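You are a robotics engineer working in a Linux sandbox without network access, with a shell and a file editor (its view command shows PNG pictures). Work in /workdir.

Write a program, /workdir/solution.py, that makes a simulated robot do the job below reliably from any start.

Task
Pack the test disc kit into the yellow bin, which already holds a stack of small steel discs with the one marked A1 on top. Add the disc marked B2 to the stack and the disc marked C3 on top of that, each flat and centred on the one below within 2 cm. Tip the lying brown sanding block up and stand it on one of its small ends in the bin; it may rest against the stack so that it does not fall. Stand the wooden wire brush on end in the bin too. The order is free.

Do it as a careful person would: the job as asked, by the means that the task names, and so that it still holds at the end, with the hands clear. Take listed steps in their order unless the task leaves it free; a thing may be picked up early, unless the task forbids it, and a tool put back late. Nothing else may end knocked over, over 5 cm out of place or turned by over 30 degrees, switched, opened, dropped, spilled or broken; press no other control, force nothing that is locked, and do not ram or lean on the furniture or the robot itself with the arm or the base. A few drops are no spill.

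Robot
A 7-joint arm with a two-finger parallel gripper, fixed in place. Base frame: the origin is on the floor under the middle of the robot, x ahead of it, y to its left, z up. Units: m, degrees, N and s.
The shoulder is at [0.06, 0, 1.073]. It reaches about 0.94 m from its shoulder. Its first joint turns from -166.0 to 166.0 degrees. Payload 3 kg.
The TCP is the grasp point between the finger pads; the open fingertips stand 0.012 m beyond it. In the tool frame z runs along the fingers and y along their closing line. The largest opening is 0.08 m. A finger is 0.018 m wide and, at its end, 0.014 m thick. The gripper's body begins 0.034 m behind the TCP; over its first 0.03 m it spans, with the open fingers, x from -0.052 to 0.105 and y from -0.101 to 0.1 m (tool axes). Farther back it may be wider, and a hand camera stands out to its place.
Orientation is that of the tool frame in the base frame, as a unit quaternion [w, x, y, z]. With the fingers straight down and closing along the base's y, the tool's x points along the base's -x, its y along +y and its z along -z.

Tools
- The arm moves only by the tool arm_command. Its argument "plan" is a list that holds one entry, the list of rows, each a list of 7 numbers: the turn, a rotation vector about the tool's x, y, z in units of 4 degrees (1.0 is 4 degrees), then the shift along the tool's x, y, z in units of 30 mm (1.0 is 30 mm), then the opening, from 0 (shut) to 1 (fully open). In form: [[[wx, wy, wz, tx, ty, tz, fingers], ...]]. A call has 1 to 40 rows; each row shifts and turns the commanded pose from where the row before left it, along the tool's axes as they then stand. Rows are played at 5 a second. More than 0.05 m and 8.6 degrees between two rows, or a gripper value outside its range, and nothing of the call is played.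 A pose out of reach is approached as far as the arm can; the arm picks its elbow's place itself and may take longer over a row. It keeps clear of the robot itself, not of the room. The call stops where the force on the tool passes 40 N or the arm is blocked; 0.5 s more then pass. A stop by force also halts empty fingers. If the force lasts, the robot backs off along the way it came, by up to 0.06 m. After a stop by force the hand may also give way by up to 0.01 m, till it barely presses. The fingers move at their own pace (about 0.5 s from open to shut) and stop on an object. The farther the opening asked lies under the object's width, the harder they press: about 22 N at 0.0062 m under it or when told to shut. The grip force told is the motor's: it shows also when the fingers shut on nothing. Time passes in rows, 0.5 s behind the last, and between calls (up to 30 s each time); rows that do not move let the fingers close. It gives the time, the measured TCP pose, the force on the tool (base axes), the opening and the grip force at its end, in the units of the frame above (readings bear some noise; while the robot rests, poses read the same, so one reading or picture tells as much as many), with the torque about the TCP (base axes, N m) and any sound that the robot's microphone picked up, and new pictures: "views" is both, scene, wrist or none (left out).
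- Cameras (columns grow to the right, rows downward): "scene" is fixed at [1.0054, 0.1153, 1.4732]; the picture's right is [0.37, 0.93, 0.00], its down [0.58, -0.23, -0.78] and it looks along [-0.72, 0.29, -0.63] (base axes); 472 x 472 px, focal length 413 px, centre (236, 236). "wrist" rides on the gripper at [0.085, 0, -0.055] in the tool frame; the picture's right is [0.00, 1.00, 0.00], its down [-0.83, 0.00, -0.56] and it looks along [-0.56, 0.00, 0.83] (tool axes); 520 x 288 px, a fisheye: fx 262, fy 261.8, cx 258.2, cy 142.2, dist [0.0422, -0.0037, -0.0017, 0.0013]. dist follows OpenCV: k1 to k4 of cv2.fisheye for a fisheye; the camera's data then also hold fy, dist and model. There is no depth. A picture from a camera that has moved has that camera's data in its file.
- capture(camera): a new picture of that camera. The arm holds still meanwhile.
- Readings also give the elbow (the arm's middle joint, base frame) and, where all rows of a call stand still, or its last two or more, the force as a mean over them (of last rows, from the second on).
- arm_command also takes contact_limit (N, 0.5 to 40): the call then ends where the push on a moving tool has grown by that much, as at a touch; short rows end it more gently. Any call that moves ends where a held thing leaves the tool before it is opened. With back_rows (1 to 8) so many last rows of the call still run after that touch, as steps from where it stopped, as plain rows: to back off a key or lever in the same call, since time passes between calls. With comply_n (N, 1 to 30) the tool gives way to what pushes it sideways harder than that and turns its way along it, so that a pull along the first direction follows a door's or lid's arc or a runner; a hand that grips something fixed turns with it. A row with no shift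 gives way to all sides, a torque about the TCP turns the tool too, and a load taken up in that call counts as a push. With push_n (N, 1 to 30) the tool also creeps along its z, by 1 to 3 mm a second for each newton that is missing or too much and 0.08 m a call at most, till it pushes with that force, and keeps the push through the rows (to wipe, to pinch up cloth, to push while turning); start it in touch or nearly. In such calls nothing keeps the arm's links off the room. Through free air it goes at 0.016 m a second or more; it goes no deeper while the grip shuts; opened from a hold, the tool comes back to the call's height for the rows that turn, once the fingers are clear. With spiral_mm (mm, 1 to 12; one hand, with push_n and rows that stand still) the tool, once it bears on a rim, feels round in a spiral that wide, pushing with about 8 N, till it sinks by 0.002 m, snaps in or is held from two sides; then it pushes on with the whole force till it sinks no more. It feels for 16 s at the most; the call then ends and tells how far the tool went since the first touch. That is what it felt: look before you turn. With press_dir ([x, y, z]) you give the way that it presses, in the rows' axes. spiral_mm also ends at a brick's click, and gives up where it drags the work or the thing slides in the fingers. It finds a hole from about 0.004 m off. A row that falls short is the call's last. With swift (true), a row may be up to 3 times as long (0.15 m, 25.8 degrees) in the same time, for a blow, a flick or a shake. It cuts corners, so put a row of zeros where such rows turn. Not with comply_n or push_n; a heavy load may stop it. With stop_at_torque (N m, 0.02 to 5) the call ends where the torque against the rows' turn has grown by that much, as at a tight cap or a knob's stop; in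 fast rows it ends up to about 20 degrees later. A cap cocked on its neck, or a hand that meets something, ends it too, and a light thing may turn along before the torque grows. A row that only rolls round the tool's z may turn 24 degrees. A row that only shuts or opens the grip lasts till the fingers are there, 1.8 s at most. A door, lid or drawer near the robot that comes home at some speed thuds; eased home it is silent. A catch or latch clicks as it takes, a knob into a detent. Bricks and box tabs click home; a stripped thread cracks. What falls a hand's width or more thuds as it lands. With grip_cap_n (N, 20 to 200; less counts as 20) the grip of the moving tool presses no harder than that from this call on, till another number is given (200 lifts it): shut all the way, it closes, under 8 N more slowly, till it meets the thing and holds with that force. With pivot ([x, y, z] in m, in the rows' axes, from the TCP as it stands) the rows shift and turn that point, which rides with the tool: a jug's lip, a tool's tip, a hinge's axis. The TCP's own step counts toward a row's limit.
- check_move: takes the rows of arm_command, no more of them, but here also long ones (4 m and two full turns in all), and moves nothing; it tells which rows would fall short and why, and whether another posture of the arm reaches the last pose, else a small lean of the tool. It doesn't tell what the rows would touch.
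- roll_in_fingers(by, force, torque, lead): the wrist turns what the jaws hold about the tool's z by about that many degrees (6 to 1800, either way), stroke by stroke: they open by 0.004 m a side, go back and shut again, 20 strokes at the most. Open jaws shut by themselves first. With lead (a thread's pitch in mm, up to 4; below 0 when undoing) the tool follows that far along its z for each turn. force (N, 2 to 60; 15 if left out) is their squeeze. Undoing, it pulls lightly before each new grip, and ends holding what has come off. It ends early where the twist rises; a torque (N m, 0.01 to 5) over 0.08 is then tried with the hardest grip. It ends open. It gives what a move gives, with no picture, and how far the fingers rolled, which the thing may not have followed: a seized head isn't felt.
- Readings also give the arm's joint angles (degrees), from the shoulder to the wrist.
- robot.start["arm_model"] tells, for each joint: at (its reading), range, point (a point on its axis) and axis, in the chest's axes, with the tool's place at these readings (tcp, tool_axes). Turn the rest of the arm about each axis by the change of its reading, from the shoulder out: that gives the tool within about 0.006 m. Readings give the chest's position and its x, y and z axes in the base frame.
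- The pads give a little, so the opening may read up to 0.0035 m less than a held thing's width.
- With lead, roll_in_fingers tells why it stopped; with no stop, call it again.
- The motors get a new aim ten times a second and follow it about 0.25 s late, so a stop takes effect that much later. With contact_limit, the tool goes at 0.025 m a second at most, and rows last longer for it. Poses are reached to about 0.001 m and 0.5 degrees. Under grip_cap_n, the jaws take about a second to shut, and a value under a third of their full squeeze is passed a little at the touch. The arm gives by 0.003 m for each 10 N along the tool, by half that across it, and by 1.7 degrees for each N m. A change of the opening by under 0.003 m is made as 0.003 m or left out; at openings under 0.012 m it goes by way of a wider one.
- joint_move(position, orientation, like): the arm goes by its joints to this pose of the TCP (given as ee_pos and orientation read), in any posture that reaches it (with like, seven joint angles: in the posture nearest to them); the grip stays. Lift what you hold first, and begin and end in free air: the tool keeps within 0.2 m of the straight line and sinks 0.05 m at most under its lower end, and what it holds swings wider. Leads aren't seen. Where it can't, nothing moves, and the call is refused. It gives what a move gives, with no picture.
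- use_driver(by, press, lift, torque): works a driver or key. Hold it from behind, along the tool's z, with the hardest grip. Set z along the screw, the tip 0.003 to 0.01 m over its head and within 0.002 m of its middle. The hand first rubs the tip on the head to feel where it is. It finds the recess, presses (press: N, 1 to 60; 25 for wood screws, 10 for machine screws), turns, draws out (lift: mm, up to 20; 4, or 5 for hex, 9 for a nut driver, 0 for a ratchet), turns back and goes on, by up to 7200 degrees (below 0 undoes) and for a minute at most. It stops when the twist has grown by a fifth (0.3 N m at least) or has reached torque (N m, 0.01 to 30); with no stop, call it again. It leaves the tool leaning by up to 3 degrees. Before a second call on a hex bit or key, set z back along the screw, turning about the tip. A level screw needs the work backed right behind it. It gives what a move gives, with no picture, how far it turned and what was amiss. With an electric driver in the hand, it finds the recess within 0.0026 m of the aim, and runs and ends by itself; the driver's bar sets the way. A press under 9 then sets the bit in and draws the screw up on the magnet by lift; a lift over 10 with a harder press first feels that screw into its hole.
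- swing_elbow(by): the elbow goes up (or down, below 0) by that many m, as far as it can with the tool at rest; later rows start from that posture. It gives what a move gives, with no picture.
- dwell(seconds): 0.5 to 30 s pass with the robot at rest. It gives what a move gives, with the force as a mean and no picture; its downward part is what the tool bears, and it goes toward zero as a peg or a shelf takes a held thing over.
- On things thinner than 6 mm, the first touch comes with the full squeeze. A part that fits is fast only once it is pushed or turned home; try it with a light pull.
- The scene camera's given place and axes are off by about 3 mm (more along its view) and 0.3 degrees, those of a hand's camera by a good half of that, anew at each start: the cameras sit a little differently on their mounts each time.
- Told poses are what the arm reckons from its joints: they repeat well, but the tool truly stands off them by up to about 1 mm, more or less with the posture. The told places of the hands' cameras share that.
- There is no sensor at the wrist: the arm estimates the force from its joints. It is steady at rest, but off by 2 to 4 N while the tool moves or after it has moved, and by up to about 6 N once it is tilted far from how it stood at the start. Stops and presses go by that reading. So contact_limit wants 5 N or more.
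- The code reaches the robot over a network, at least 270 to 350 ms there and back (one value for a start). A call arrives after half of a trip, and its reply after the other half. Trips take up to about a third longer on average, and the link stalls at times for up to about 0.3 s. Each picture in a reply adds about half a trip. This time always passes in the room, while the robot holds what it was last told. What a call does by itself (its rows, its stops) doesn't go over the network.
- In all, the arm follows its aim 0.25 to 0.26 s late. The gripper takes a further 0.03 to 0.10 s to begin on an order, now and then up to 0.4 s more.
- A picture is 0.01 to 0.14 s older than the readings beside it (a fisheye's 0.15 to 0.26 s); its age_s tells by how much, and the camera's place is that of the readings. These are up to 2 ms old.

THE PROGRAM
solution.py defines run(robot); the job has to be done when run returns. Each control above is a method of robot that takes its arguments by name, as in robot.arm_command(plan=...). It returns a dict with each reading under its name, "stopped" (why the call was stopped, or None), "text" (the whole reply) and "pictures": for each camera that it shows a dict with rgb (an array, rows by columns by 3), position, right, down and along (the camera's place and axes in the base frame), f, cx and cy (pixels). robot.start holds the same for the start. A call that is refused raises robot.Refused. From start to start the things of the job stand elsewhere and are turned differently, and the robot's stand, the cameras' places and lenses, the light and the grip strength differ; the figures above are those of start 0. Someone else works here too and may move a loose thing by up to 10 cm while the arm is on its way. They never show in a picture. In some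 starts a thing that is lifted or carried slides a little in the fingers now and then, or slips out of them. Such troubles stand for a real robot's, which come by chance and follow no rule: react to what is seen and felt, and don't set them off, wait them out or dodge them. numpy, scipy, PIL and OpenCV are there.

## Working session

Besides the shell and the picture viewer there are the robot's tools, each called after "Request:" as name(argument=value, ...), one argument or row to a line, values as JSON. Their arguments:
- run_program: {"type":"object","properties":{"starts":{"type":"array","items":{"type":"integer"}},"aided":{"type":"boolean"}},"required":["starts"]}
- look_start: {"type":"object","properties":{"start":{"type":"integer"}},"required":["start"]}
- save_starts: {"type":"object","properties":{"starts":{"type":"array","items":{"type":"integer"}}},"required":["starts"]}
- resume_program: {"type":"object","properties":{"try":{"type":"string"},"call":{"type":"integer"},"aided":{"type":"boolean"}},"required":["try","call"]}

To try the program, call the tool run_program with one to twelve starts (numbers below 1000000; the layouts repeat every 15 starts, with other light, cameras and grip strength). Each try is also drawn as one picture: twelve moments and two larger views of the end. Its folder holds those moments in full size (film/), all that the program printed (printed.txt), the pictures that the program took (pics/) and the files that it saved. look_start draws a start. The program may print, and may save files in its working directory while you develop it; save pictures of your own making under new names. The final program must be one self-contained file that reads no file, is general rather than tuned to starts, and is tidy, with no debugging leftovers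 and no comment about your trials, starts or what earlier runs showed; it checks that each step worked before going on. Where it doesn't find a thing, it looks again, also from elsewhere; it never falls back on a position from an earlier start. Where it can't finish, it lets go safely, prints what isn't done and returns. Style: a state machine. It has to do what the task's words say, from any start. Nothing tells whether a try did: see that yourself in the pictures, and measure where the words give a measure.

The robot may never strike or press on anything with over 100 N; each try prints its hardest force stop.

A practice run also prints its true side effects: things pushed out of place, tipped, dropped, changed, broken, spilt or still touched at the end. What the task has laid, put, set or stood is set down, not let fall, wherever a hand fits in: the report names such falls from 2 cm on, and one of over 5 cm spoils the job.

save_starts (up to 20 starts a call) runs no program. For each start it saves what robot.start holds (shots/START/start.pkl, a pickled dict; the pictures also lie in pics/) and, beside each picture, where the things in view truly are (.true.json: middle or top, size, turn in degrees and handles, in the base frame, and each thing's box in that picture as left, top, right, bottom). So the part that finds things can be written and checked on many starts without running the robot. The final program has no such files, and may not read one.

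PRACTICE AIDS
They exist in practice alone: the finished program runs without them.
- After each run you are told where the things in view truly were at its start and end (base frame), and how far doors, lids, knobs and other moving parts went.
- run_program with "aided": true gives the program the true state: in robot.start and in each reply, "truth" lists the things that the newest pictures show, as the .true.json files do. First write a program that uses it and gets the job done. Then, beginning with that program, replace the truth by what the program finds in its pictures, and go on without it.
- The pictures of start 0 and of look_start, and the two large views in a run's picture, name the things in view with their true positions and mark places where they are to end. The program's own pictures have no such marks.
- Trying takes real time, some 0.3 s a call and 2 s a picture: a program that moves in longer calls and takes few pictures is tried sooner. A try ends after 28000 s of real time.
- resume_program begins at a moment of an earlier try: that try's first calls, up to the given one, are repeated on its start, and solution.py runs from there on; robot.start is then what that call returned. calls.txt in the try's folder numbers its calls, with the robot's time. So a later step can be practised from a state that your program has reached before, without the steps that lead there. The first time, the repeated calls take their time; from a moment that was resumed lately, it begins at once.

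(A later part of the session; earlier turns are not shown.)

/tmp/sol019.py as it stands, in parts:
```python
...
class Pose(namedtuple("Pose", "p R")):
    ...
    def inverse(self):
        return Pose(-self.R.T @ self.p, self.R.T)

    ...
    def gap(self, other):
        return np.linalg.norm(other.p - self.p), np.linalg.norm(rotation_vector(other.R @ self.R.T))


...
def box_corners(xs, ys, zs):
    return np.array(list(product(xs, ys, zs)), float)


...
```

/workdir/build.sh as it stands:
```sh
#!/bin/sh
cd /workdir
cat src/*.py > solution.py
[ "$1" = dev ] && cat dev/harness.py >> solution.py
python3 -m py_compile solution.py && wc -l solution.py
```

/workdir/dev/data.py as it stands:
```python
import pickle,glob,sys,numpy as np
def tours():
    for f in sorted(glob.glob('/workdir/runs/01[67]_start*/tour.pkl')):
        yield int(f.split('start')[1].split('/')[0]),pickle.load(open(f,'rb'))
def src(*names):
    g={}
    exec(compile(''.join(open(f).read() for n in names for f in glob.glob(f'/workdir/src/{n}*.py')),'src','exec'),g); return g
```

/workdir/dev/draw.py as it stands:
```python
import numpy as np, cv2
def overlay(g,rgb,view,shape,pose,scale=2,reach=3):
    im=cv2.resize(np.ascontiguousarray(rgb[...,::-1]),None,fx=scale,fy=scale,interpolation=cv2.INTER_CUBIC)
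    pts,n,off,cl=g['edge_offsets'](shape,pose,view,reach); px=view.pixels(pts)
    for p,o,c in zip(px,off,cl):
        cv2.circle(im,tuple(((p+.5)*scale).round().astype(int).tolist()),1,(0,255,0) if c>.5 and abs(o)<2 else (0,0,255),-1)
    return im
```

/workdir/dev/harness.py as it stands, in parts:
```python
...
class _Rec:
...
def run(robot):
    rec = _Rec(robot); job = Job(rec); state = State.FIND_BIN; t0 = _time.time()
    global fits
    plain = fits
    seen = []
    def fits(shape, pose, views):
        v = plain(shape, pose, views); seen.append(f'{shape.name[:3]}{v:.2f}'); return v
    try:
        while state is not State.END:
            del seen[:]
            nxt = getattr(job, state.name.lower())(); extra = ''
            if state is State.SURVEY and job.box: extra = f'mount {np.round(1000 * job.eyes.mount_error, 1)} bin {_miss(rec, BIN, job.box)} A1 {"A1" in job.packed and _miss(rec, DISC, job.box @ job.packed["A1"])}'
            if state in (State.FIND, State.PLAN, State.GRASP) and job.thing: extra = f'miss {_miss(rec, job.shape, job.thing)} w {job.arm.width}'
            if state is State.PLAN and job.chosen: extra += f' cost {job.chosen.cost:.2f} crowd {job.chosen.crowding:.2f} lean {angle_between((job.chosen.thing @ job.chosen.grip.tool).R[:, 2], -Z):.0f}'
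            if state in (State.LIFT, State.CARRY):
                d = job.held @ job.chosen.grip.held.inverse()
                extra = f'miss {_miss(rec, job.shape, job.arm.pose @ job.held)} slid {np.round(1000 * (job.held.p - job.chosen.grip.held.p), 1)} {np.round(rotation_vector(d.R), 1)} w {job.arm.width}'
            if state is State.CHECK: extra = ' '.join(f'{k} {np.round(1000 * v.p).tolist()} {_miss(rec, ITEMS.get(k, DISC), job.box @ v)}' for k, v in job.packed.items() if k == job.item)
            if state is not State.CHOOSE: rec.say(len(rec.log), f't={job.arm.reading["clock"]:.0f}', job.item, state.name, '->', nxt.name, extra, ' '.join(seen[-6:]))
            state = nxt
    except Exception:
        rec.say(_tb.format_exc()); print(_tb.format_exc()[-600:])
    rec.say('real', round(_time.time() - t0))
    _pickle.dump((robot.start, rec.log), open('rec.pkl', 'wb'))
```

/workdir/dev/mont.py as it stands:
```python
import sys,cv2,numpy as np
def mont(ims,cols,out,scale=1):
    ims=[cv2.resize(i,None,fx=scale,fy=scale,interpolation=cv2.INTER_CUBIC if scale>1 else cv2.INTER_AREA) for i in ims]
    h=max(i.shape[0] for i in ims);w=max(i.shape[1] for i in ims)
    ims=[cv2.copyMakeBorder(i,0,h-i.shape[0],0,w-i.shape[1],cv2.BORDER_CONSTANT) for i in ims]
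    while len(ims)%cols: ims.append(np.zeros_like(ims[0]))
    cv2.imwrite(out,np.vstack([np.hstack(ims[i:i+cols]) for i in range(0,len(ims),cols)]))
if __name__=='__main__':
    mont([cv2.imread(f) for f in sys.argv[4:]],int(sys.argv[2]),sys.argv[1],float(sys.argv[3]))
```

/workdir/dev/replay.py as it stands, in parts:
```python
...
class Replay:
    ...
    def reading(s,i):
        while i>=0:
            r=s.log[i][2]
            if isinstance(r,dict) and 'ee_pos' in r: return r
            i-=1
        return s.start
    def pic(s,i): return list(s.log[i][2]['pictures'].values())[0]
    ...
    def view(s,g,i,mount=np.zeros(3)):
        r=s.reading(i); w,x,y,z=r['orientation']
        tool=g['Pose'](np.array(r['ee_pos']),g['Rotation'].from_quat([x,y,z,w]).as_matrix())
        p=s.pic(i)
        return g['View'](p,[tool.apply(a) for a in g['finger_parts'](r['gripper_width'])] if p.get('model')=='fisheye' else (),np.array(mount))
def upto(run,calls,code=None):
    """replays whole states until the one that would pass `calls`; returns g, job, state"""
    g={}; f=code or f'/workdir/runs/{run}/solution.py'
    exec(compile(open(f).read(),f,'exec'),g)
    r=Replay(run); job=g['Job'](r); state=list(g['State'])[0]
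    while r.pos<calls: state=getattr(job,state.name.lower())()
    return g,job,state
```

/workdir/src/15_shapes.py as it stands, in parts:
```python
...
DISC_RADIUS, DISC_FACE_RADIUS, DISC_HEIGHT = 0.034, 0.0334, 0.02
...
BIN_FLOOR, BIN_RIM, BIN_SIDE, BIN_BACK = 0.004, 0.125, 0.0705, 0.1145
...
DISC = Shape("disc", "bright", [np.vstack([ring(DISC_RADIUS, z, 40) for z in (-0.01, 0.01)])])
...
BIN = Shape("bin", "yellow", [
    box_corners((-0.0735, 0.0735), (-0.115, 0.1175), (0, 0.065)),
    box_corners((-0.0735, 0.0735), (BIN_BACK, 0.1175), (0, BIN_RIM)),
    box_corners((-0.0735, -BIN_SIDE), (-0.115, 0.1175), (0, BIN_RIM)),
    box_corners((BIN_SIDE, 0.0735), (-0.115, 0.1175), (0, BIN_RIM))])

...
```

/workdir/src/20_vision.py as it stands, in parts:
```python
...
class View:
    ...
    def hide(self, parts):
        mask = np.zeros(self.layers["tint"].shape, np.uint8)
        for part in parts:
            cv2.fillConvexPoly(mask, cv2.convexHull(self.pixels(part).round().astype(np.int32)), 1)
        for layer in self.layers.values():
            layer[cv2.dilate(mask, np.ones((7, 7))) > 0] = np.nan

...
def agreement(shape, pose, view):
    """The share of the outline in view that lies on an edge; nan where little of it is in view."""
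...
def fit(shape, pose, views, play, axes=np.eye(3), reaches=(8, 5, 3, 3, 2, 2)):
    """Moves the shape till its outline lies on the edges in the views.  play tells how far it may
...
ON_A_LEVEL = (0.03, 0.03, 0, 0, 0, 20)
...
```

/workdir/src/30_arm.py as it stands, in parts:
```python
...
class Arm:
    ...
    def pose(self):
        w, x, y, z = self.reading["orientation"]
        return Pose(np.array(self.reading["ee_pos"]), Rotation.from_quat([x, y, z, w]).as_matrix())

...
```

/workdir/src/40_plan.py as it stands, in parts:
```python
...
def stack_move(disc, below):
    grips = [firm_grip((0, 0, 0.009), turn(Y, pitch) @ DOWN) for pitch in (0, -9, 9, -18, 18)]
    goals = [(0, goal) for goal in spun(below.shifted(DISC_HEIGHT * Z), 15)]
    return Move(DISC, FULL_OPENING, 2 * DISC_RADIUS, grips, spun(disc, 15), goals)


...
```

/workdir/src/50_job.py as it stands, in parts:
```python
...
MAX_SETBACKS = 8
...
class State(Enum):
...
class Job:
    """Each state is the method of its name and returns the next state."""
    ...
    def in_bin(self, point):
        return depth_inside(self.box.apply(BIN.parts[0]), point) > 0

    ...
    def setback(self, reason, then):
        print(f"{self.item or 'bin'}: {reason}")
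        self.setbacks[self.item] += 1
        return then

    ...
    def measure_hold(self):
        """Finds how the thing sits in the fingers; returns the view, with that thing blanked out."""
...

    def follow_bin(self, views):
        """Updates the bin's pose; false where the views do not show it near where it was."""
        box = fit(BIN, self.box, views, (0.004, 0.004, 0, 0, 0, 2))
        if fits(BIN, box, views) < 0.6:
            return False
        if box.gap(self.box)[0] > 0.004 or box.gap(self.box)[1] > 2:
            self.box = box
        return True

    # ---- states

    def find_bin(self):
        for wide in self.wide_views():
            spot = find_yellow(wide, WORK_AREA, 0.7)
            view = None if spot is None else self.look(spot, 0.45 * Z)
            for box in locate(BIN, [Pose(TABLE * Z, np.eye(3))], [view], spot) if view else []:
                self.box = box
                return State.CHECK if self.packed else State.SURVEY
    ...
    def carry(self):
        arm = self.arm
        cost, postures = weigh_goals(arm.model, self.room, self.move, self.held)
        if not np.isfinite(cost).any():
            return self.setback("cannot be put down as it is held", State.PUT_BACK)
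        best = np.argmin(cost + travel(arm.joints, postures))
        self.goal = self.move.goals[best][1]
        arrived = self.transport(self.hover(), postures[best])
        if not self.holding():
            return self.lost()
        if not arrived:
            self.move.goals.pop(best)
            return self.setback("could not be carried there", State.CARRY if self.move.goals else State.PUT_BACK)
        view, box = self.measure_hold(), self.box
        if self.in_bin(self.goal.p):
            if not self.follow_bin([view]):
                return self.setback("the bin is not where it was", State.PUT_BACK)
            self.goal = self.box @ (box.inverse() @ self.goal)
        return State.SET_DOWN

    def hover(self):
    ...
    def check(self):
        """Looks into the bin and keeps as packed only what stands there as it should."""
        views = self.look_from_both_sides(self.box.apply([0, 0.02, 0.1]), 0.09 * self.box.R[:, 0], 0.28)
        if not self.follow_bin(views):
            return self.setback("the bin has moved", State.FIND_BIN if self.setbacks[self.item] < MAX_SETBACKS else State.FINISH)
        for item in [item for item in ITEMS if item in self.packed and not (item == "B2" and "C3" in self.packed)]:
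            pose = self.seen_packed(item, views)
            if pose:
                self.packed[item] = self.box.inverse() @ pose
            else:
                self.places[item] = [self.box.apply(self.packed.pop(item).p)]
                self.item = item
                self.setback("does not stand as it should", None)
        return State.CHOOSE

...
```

```bash
cd /workdir; cp solution.py /tmp/sol020.py; for d in runs/020*; do echo -n "${d#runs/020_} "; grep -E "LIFT -> CARRY|CARRY -> " $d/trace.txt | sed -E 's/.*slid (\[[^]]*\]) (\[[^]]*\]).*/\1/' | tr -s ' ' | tr '\n' ' '; echo; done; grep -E "B2" runs/020_start5/trace.txt | cut -c1-170;  grep -A3 -E "B2 CARRY" runs/020_start5/trace.txt | cut -c1-20,120-220; python - <<'E'
import sys; sys.path.insert(0,'/workdir/dev')
from replay import *
for run in ('020_start5','020_start9'):
    r=Replay(run)
    for i in range(22,40):
        n,k,a=r.log[i]
        if 'ee_pos' in a: print(i,n,len(k.get('plan',[[]])[0]),a['ee_pos'],a['orientation'],a['force'],a['gripper_width'],[o['centre'] for o in a.get('truth',[]) if 'disc' in o['name'] and o['centre'][2]>0.88])
        elif n=='capture': print(i,n,[(o['centre'],o['tilt']) for o in a.get('truth',[]) if 'disc' in o['name'] and o['centre'][2]>0.87])
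E
```

```text
start10 [-0.5 0.1 -1.3] [ 1.8 -0.3 -2.3] [ 0.5 -0. -1.9] [ 3.4 0. -2.5] [ 2.7 -0.1 -3. ] [ 3. 0.1 -2.9] [-0.6 -0.2 1.6] [ 0. -0.8 1.1] [25.5 1.6 -4.9] [27.2 0.9 -6. ] 
start11 [-0.9 -0.3 -1.2] [ 2. -0.4 -1.7] [ 1.1 -0.7 -0.5] [ 1.1 -1.3 -1.1] [-0.7 -1.2 -1.6] [-0.5 -0.7 -1.4] [-1.6 0.2 1.9] [ 0.4 -0. -0.5] [19.5 0. 1.2] [20.2 -1.1 4.3] 
start12 [-1.3 -0.6 1.9] [ 0.8 -0.1 2. ] [1.1 0.1 0.2] [1.3 0. 0.4] [ 1. -0.2 0.7] [ 1. -0.1 1.2] [-0.3 -0.5 0.8] [ 1.7 -1. 1. ] [-1.2 -0.1 0.3] [-1. -0.6 0.2] [-2.1 -0.7 4.2] [-1.2 -0.4 2. ] [37.5 0.5 -0.8] [37.2 0.2 1.7] 
start13 [ 0.4 0.2 -0.4] [ 1. 0.7 -0.8] [-0.9 0.6 0.3] [1. 0.5 0.1] [-1.6 -0.3 1.3] [ 1.3 -0.8 -0.8] [-1.7 0.4 2.9] [-1. 0.9 1.5] [30.8 0.5 0.9] [30.9 0.8 4. ] 
start14 [-1.4 -0.1 1.5] [-1.7 -0.1 1. ] [-0.9 -0.7 0.7] [-1.6 -1.1 0.5] [-3.2 -0.1 0.2] [-2.7 -0.3 0.6] [-1. 0.5 3.5] [ 0.1 0.1 -0.1] [-11.4 0.4 -0.3] [6.4 0.9 2. ] 
start2 [-0.6 0.3 0.1] [-0.6 -0.2 1. ] [-1.5 -0.2 -0.6] [-1.5 -0.3 0.3] [-1.3 0.5 -1.3] [-1.6 -0.5 -1.1] [-1.4 0.7 2.5] [-0.3 0.8 1.3] [21.2 -0.2 1. ] [22.6 -0.6 2.6] 
start3 [ 0.4 -0.1 -0.3] [ 2.9 -0.4 -1. ] [ 0.1 -0. -1.3] [ 2.1 0. -1.3] [ 0.2 -0.4 -2.4] [-0.4 -0.2 -1.7] [-2.5 0.1 1.3] [-1.3 0.5 0.4] [9. 1.1 1.8] [10.8 -0. 3.4] 
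start4 [ 1.9 -0. -1.3] [ 2.5 0. -1.5] [ 1. 0.4 -1.4] [ 1.9 0.1 -1.6] [ 2.3 0.2 -1.5] [ 1.1 -0. -1.4] [-1.4 0.6 2.3] [-1.4 0.6 0.8] [-0.9 0.7 1.3] [17.9 0.2 2.4] 
start5 [-0. -0.2 -1. ] [ 0.6 -0.4 -1.6] [-0.1 -0.2 -1.3] [-0.2 -0.5 -0.9] [ 0.4 0.2 -2.5] [ 0. 0.2 -3.5] [-0.7 0.4 2.5] [0.5 1.1 0.1] [24.5 -0.6 0.8] [25.7 -1.2 2.8] 
start6 [ 1.3 -0.5 0.2] [ 0.3 -1.3 0.5] [ 1.7 -0.1 -0.2] [ 1.9 -0.6 -0.2] [-2. 0.2 -0.8] [-1.4 -0.8 -0.3] [-1.1 -0.6 3.1] [ 0.4 -0.2 -0.3] [34.6 0.3 0.5] [34.4 1. 1.7] 
start8 [-0.2 0.4 -0.9] [ 2. 0.9 -1.3] [-1.5 0.1 -1.6] [-0.9 0.3 -1.3] [-0.1 0.1 -1.1] [ 0. 0.7 -1.4] [-1.4 0.3 1.8] [-0.4 0.3 0.8] [12.8 -0.4 -2.7] [12. -1.1 -2.1] 
start9 [ 1.7 -0.1 -2. ] [ 2.7 -0.1 -2.4] [-0.4 -0.1 -1.2] [ 2.3 -0.4 -1.6] [ 1.8 0.2 -2.9] [ 1.9 0.2 -2.1] [-1.4 -0.3 1.8] [ 0.6 -0.4 -0.1] [ 4.3 -0.4 1. ] [ 8.9 -1.1 0.6] 
13 t=26 B2 FIND -> PLAN miss [-0.2, -0.2, 0.0] w 0.0801 dis1.00
17 t=31 B2 PLAN -> GRASP miss [-0.8, -0.6, 0.0] w 0.0801 cost 0.90 crowd 0.03 lean 0 
23 t=51 B2 GRASP -> LIFT miss [-0.2, -0.1, 0.0] w 0.0678 dis0.84
25 t=53 B2 LIFT -> CARRY miss [0.3, 0.1, 1.4] slid [-0.  -0.2 -1. ] [ 0.1 -0.3 -0. ] w 0.0678 dis0.98
28 t=58 B2 CARRY -> SET_DOWN miss [-1.0, -0.5, 2.5] slid [ 0.6 -0.4 -1.6] [ 0.1  0.1 -0. ] w 0.0678 dis0.97 bin0.99
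35 t=70 B2 SET_DOWN -> CHECK  
39 t=75 B2 CHECK -> CHOOSE B2 [-3.0, 77.0, 94.0] [-0.8, -0.8, -0.0] bin0.96 dis1.00
28 t=58 B2 CARRY -> 
    31 arm_command S lies on the ro [0.2393, 0.5648, 0.9035] [-2.6, 1.4, -5.8] 0.0678
35 t=70 B2 SET_DOWN 
39 t=75 B2 CHECK -> 
22 arm_command 8 [0.4989, 0.3014, 0.8198] [-0.001, 0.0, 1.0, 0.0] [-1.9, -0.7, -0.1] 0.0678 []
23 arm_command 8 [0.4983, 0.3003, 0.9634] [-0.001, 0.0, 1.0, 0.0] [-2.1, 2.1, -6.6] 0.0678 [[0.498, 0.3, 0.954]]
24 capture [([0.498, 0.3, 0.954], 0), ([0.238, 0.558, 0.874], 0)]
26 arm_command 15 [0.2365, 0.558, 0.9609] [0.0, -0.13, 0.992, 0.002] [-3.6, 0.0, -5.6] 0.0678 [[0.237, 0.558, 0.951]]
27 capture [([0.237, 0.558, 0.951], 0), ([0.238, 0.558, 0.874], 0)]
28 arm_command 1 [0.2395, 0.5637, 0.9629] [0.0, -0.156, 0.988, -0.002] [-2.8, 0.5, -5.7] 0.0678 [[0.24, 0.564, 0.953]]
29 arm_command 10 [0.2393, 0.5651, 0.9123] [0.0, -0.161, 0.987, 0.003] [-2.8, 1.2, -5.2] 0.0678 [[0.24, 0.565, 0.903]]
30 arm_command 10 [0.2393, 0.5648, 0.9035] [0.004, -0.161, 0.987, 0.0] [-2.6, 1.4, -5.8] 0.0678 [[0.24, 0.565, 0.894]]
31 arm_command 6 [0.2395, 0.5649, 0.9035] [0.004, -0.161, 0.987, 0.0] [-2.4, 2.1, -1.2] 0.0798 [[0.24, 0.565, 0.894]]
32 arm_command 4 [0.2389, 0.5641, 0.9634] [0.004, -0.161, 0.987, 0.0] [-0.2, 1.7, -3.1] 0.0798 [[0.24, 0.565, 0.894]]
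34 arm_command 2 [0.2397, 0.5647, 1.0077] [0.004, -0.161, 0.987, 0.0] [-1.8, 0.8, -2.1] 0.0798 [[0.24, 0.565, 0.894]]
35 joint_move 0 [0.2071, 0.5764, 1.1064] [-0.136, 0.014, 0.984, -0.111] [-2.5, 0.3, -1.1] 0.0798 [[0.24, 0.565, 0.894]]
36 capture [([0.24, 0.565, 0.894], 0), ([0.238, 0.559, 0.874], 0)]
37 joint_move 0 [0.2948, 0.4858, 1.0853] [-0.342, -0.04, 0.933, 0.106] [-2.8, 0.7, -1.9] 0.0798 [[0.24, 0.565, 0.894]]
38 capture [([0.24, 0.565, 0.894], 0), ([0.238, 0.559, 0.874], 0)]
39 joint_move 0 [0.5464, 0.282, 1.0221] [-0.234, 0.253, 0.937, 0.063] [-3.7, 3.4, -2.1] 0.0798 [[0.24, 0.565, 0.894]]
22 capture [([0.538, 0.409, 0.874], 0)]
23 arm_command 14 [0.5709, -0.0208, 0.8191] [-0.003, 0.708, -0.706, 0.002] [-1.1, 0.5, 0.1] 0.0799 []
24 arm_command 8 [0.5709, -0.0208, 0.8191] [-0.003, 0.708, -0.706, 0.003] [-0.6, 0.3, 0.0] 0.0673 []
25 arm_command 8 [0.5711, -0.0211, 0.9628] [-0.002, 0.708, -0.706, -0.002] [-0.8, 0.1, -6.9] 0.0673 [[0.571, -0.021, 0.954]]
26 capture [([0.571, -0.021, 0.955], 0), ([0.538, 0.409, 0.874], 0)]
28 arm_command 17 [0.5398, 0.4116, 0.9602] [-0.01, -0.611, 0.792, -0.004] [-1.1, 0.6, -6.1] 0.0673 [[0.539, 0.411, 0.952]]
29 capture [([0.539, 0.411, 0.952], 1), ([0.538, 0.409, 0.874], 0)]
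30 arm_command 1 [0.5439, 0.4123, 0.9625] [-0.003, -0.582, 0.813, -0.008] [-0.7, -0.4, -6.3] 0.0673 [[0.544, 0.412, 0.954]]
31 arm_command 10 [0.544, 0.4121, 0.9121] [-0.005, -0.582, 0.813, -0.004] [-0.3, -0.2, -6.7] 0.0673 [[0.544, 0.412, 0.903]]
32 arm_command 10 [0.5447, 0.4133, 0.9031] [-0.006, -0.586, 0.811, -0.004] [-0.6, 0.1, -7.0] 0.0673 [[0.544, 0.413, 0.894]]
33 arm_command 6 [0.5441, 0.4123, 0.9031] [-0.006, -0.586, 0.811, -0.003] [-0.6, 0.3, -2.0] 0.0799 [[0.544, 0.412, 0.894]]
34 arm_command 4 [0.5443, 0.4136, 0.9629] [-0.006, -0.586, 0.811, -0.004] [0.6, 0.8, -1.0] 0.0799 [[0.544, 0.412, 0.894]]
36 arm_command 2 [0.5439, 0.4133, 1.0073] [-0.006, -0.586, 0.811, -0.003] [0.6, 0.7, -2.0] 0.0799 [[0.544, 0.412, 0.894]]
37 joint_move 0 [0.4404, 0.4579, 1.0808] [0.156, 0.791, -0.476, 0.352] [-1.4, -0.1, -1.8] 0.0799 [[0.544, 0.412, 0.894]]
38 capture [([0.544, 0.412, 0.894], 0), ([0.538, 0.409, 0.874], 0)]
39 joint_move 0 [0.5314, 0.3708, 1.1102] [0.087, 0.864, -0.493, 0.06] [-1.4, 1.1, -0.7] 0.0799 [[0.544, 0.412, 0.894]]
```

```bash
cd /workdir; cat > /tmp/s8.py <<'E'
import sys; sys.path.insert(0,'/workdir/dev')
from replay import *
ims=[]
for run,n in [('020_start5',25),('020_start12',55),('020_start9',27),('020_start4',37)]:
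    g,job,state=upto(run,n); box=job.box
    r=job.robot; i=next(k for k in range(r.pos,999) if r.log[k][0]=='capture')
    v=r.view(g,i,job.eyes.mount_error); rd=r.reading(i); job.arm.reading=rd
    v.hide(g['parts_at'](g['DISC'],job.arm.pose@job.held))
    ims.append(overlay(g,r.pic(i)['rgb'],v,g['BIN'],box,2))
    print(state,g['fits'](g['BIN'],box,[v]))
mont(ims,2,'/tmp/a.png',0.9)
E
python /tmp/s8.py
```

```text
State.CARRY 0.7592447996139526
State.CARRY 0.48950281739234924
State.CARRY 0.9191940426826477
B2: could not get at it, or it has moved
State.CARRY 0.9817696809768677
```

View /tmp/a.png

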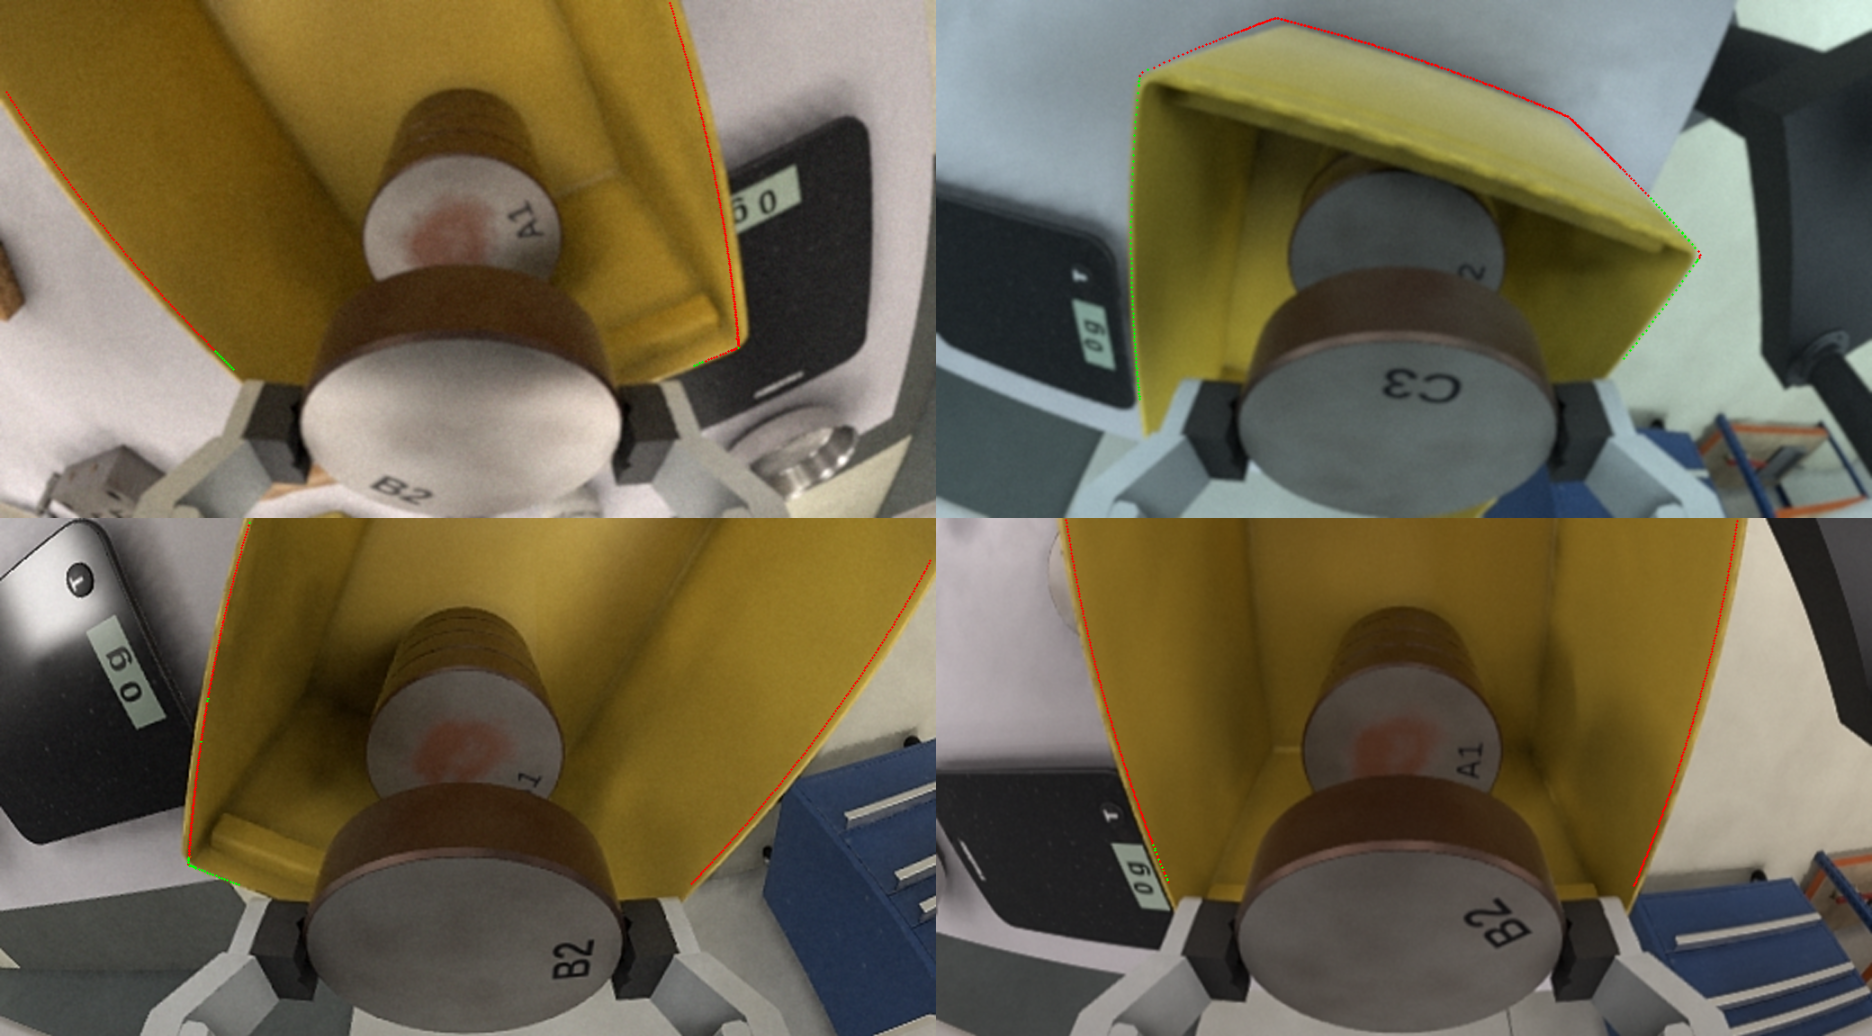

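```bash
cd /workdir; cat > dev/sub.py <<'E'
def sub(p,a,b):
    p='/workdir/src/'+p if not p.startswith(('/','dev')) else p
    s=open(p).read(); assert s.count(a)==1,(p,s.count(a),a[:70]); open(p,'w').write(s.replace(a,b))
def between(p,a,b,new):
    p='/workdir/src/'+p
    s=open(p).read(); i=s.index(a); j=s.index(b,i) if b else len(s); open(p,'w').write(s[:i]+new+s[j:])
E
python - <<'E'
import sys; sys.path.insert(0,'/workdir/dev')
from sub import *
sub('15_shapes.py','''    box_corners((-0.0735, -BIN_SIDE), (-0.115, 0.1175), (0, BIN_RIM)),
    box_corners((BIN_SIDE, 0.0735), (-0.115, 0.1175), (0, BIN_RIM))])''','''    box_corners((-0.074, -BIN_SIDE), (-0.115, 0.1175), (0, BIN_RIM)),
    box_corners((BIN_SIDE, 0.074), (-0.115, 0.1175), (0, BIN_RIM))])''')
sub('40_plan.py','(0, -9, 9, -18, 18)','(0, -9, 9, -18, 18, -27, 27)')
between('50_job.py','    def follow_bin','    # ---- states','''    def aim(self, view):
        """Centres a disc's goal on the disc below; false where the view does not show the stack and
        the bin where they were."""
        top = self.box @ self.packed[next(name for name in ("C3", "B2", "A1") if name in self.packed)]
        seen = fit(DISC, top, [view], (0.004, 0.004, 0, 0, 0, 0))
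        stack, walls = agreement(DISC, seen, view), agreement(BIN, self.box, view)
        if self.shape is DISC and stack > 0.7:
            self.goal = Pose(seen.p + DISC_HEIGHT * Z, self.goal.R)
            return True
        return not (stack < 0.35 or walls < 0.35)

''')
sub('50_job.py','''        view, box = self.measure_hold(), self.box
        if self.in_bin(self.goal.p):
            if not self.follow_bin([view]):
                return self.setback("the bin is not where it was", State.PUT_BACK)
            self.goal = self.box @ (box.inverse() @ self.goal)
        return State.SET_DOWN
''','''        view = self.measure_hold()
        if self.in_bin(self.goal.p) and not self.aim(view):
            return self.setback("the bin is not where it was", State.PUT_BACK)
        return State.SET_DOWN
''')
sub('50_job.py','''        if not self.follow_bin(views):
            return self.setback("the bin has moved", State.FIND_BIN if self.setbacks[self.item] < MAX_SETBACKS else State.FINISH)
''','''        box = fit(BIN, self.box, views, ON_A_LEVEL, reaches=(14, 8, 5, 3, 2, 2))
        if fits(BIN, box, views) < 0.75:
            return self.setback("the bin has moved", State.FIND_BIN if self.setbacks[self.item] < MAX_SETBACKS else State.FINISH)
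        if box.gap(self.box)[0] > 0.0025 or box.gap(self.box)[1] > 1.2:
            self.box = box
''')
sub('dev/harness.py','''    global fits
''','''    global fits
    aim0 = Job.aim
    def aim(self, view):
        top = self.box @ self.packed[next(name for name in ("C3", "B2", "A1") if name in self.packed)]
        s = fit(DISC, top, [view], (0.004, 0.004, 0, 0, 0, 0))
        seen.append(f'AIM {agreement(DISC, s, view):.2f} {agreement(BIN, self.box, view):.2f} {np.round(1000 * (s.p - top.p)[:2], 1)}')
        return aim0(self, view)
    Job.aim = aim
''')
E
./build.sh dev
cat > dev/summ.py <<'E'
"""short summary of a batch: python dev/summ.py 021"""
import sys,glob,re,pickle,numpy as np
for d in sorted(glob.glob(f'/workdir/runs/{sys.argv[1]}_*'),key=lambda a:int(a.split('start')[1].split('_')[0])):
    t=open(d+'/trace.txt').read()
    slid=[np.array(m.split(),float) for m in re.findall(r'(?:B2|C3|block) (?:LIFT|CARRY) .*slid \[([^\]]*)\]',t)]
    rot=[np.array(m.split(),float) for m in re.findall(r'(?:B2|C3|block) (?:LIFT|CARRY) .*slid \[[^\]]*\] \[([^\]]*)\]',t)]
    miss=[np.array(eval(m)) for m in re.findall(r'CARRY -> SET_DOWN miss (\[[^\]]*\])',t)] or [np.zeros(3)]
    print(d.split('start')[1],'slid',max([abs(s).max() for s in slid],default=0),'rot',max([abs(s).max() for s in rot],default=0),'holdmiss',max(abs(m).max() for m in miss),
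          'crowd',' '.join(re.findall(r'crowd (\S+)',t)),'aim',' '.join(a+'/'+b for a,b in re.findall(r'AIM (\S+) (\S+)',t)).replace('0.','.').replace('1.00','1'),
          'end',' '.join(re.findall(r'CHECK -> CHOOSE \w+ (\[[^\]]*\])',t)).replace('.0','').replace(' ',''))
    for l in t.splitlines():
        if re.search('SOUND|REFUSED|Error',l): print('    ',l[:170])
E
```

```text
1362 solution.py
```

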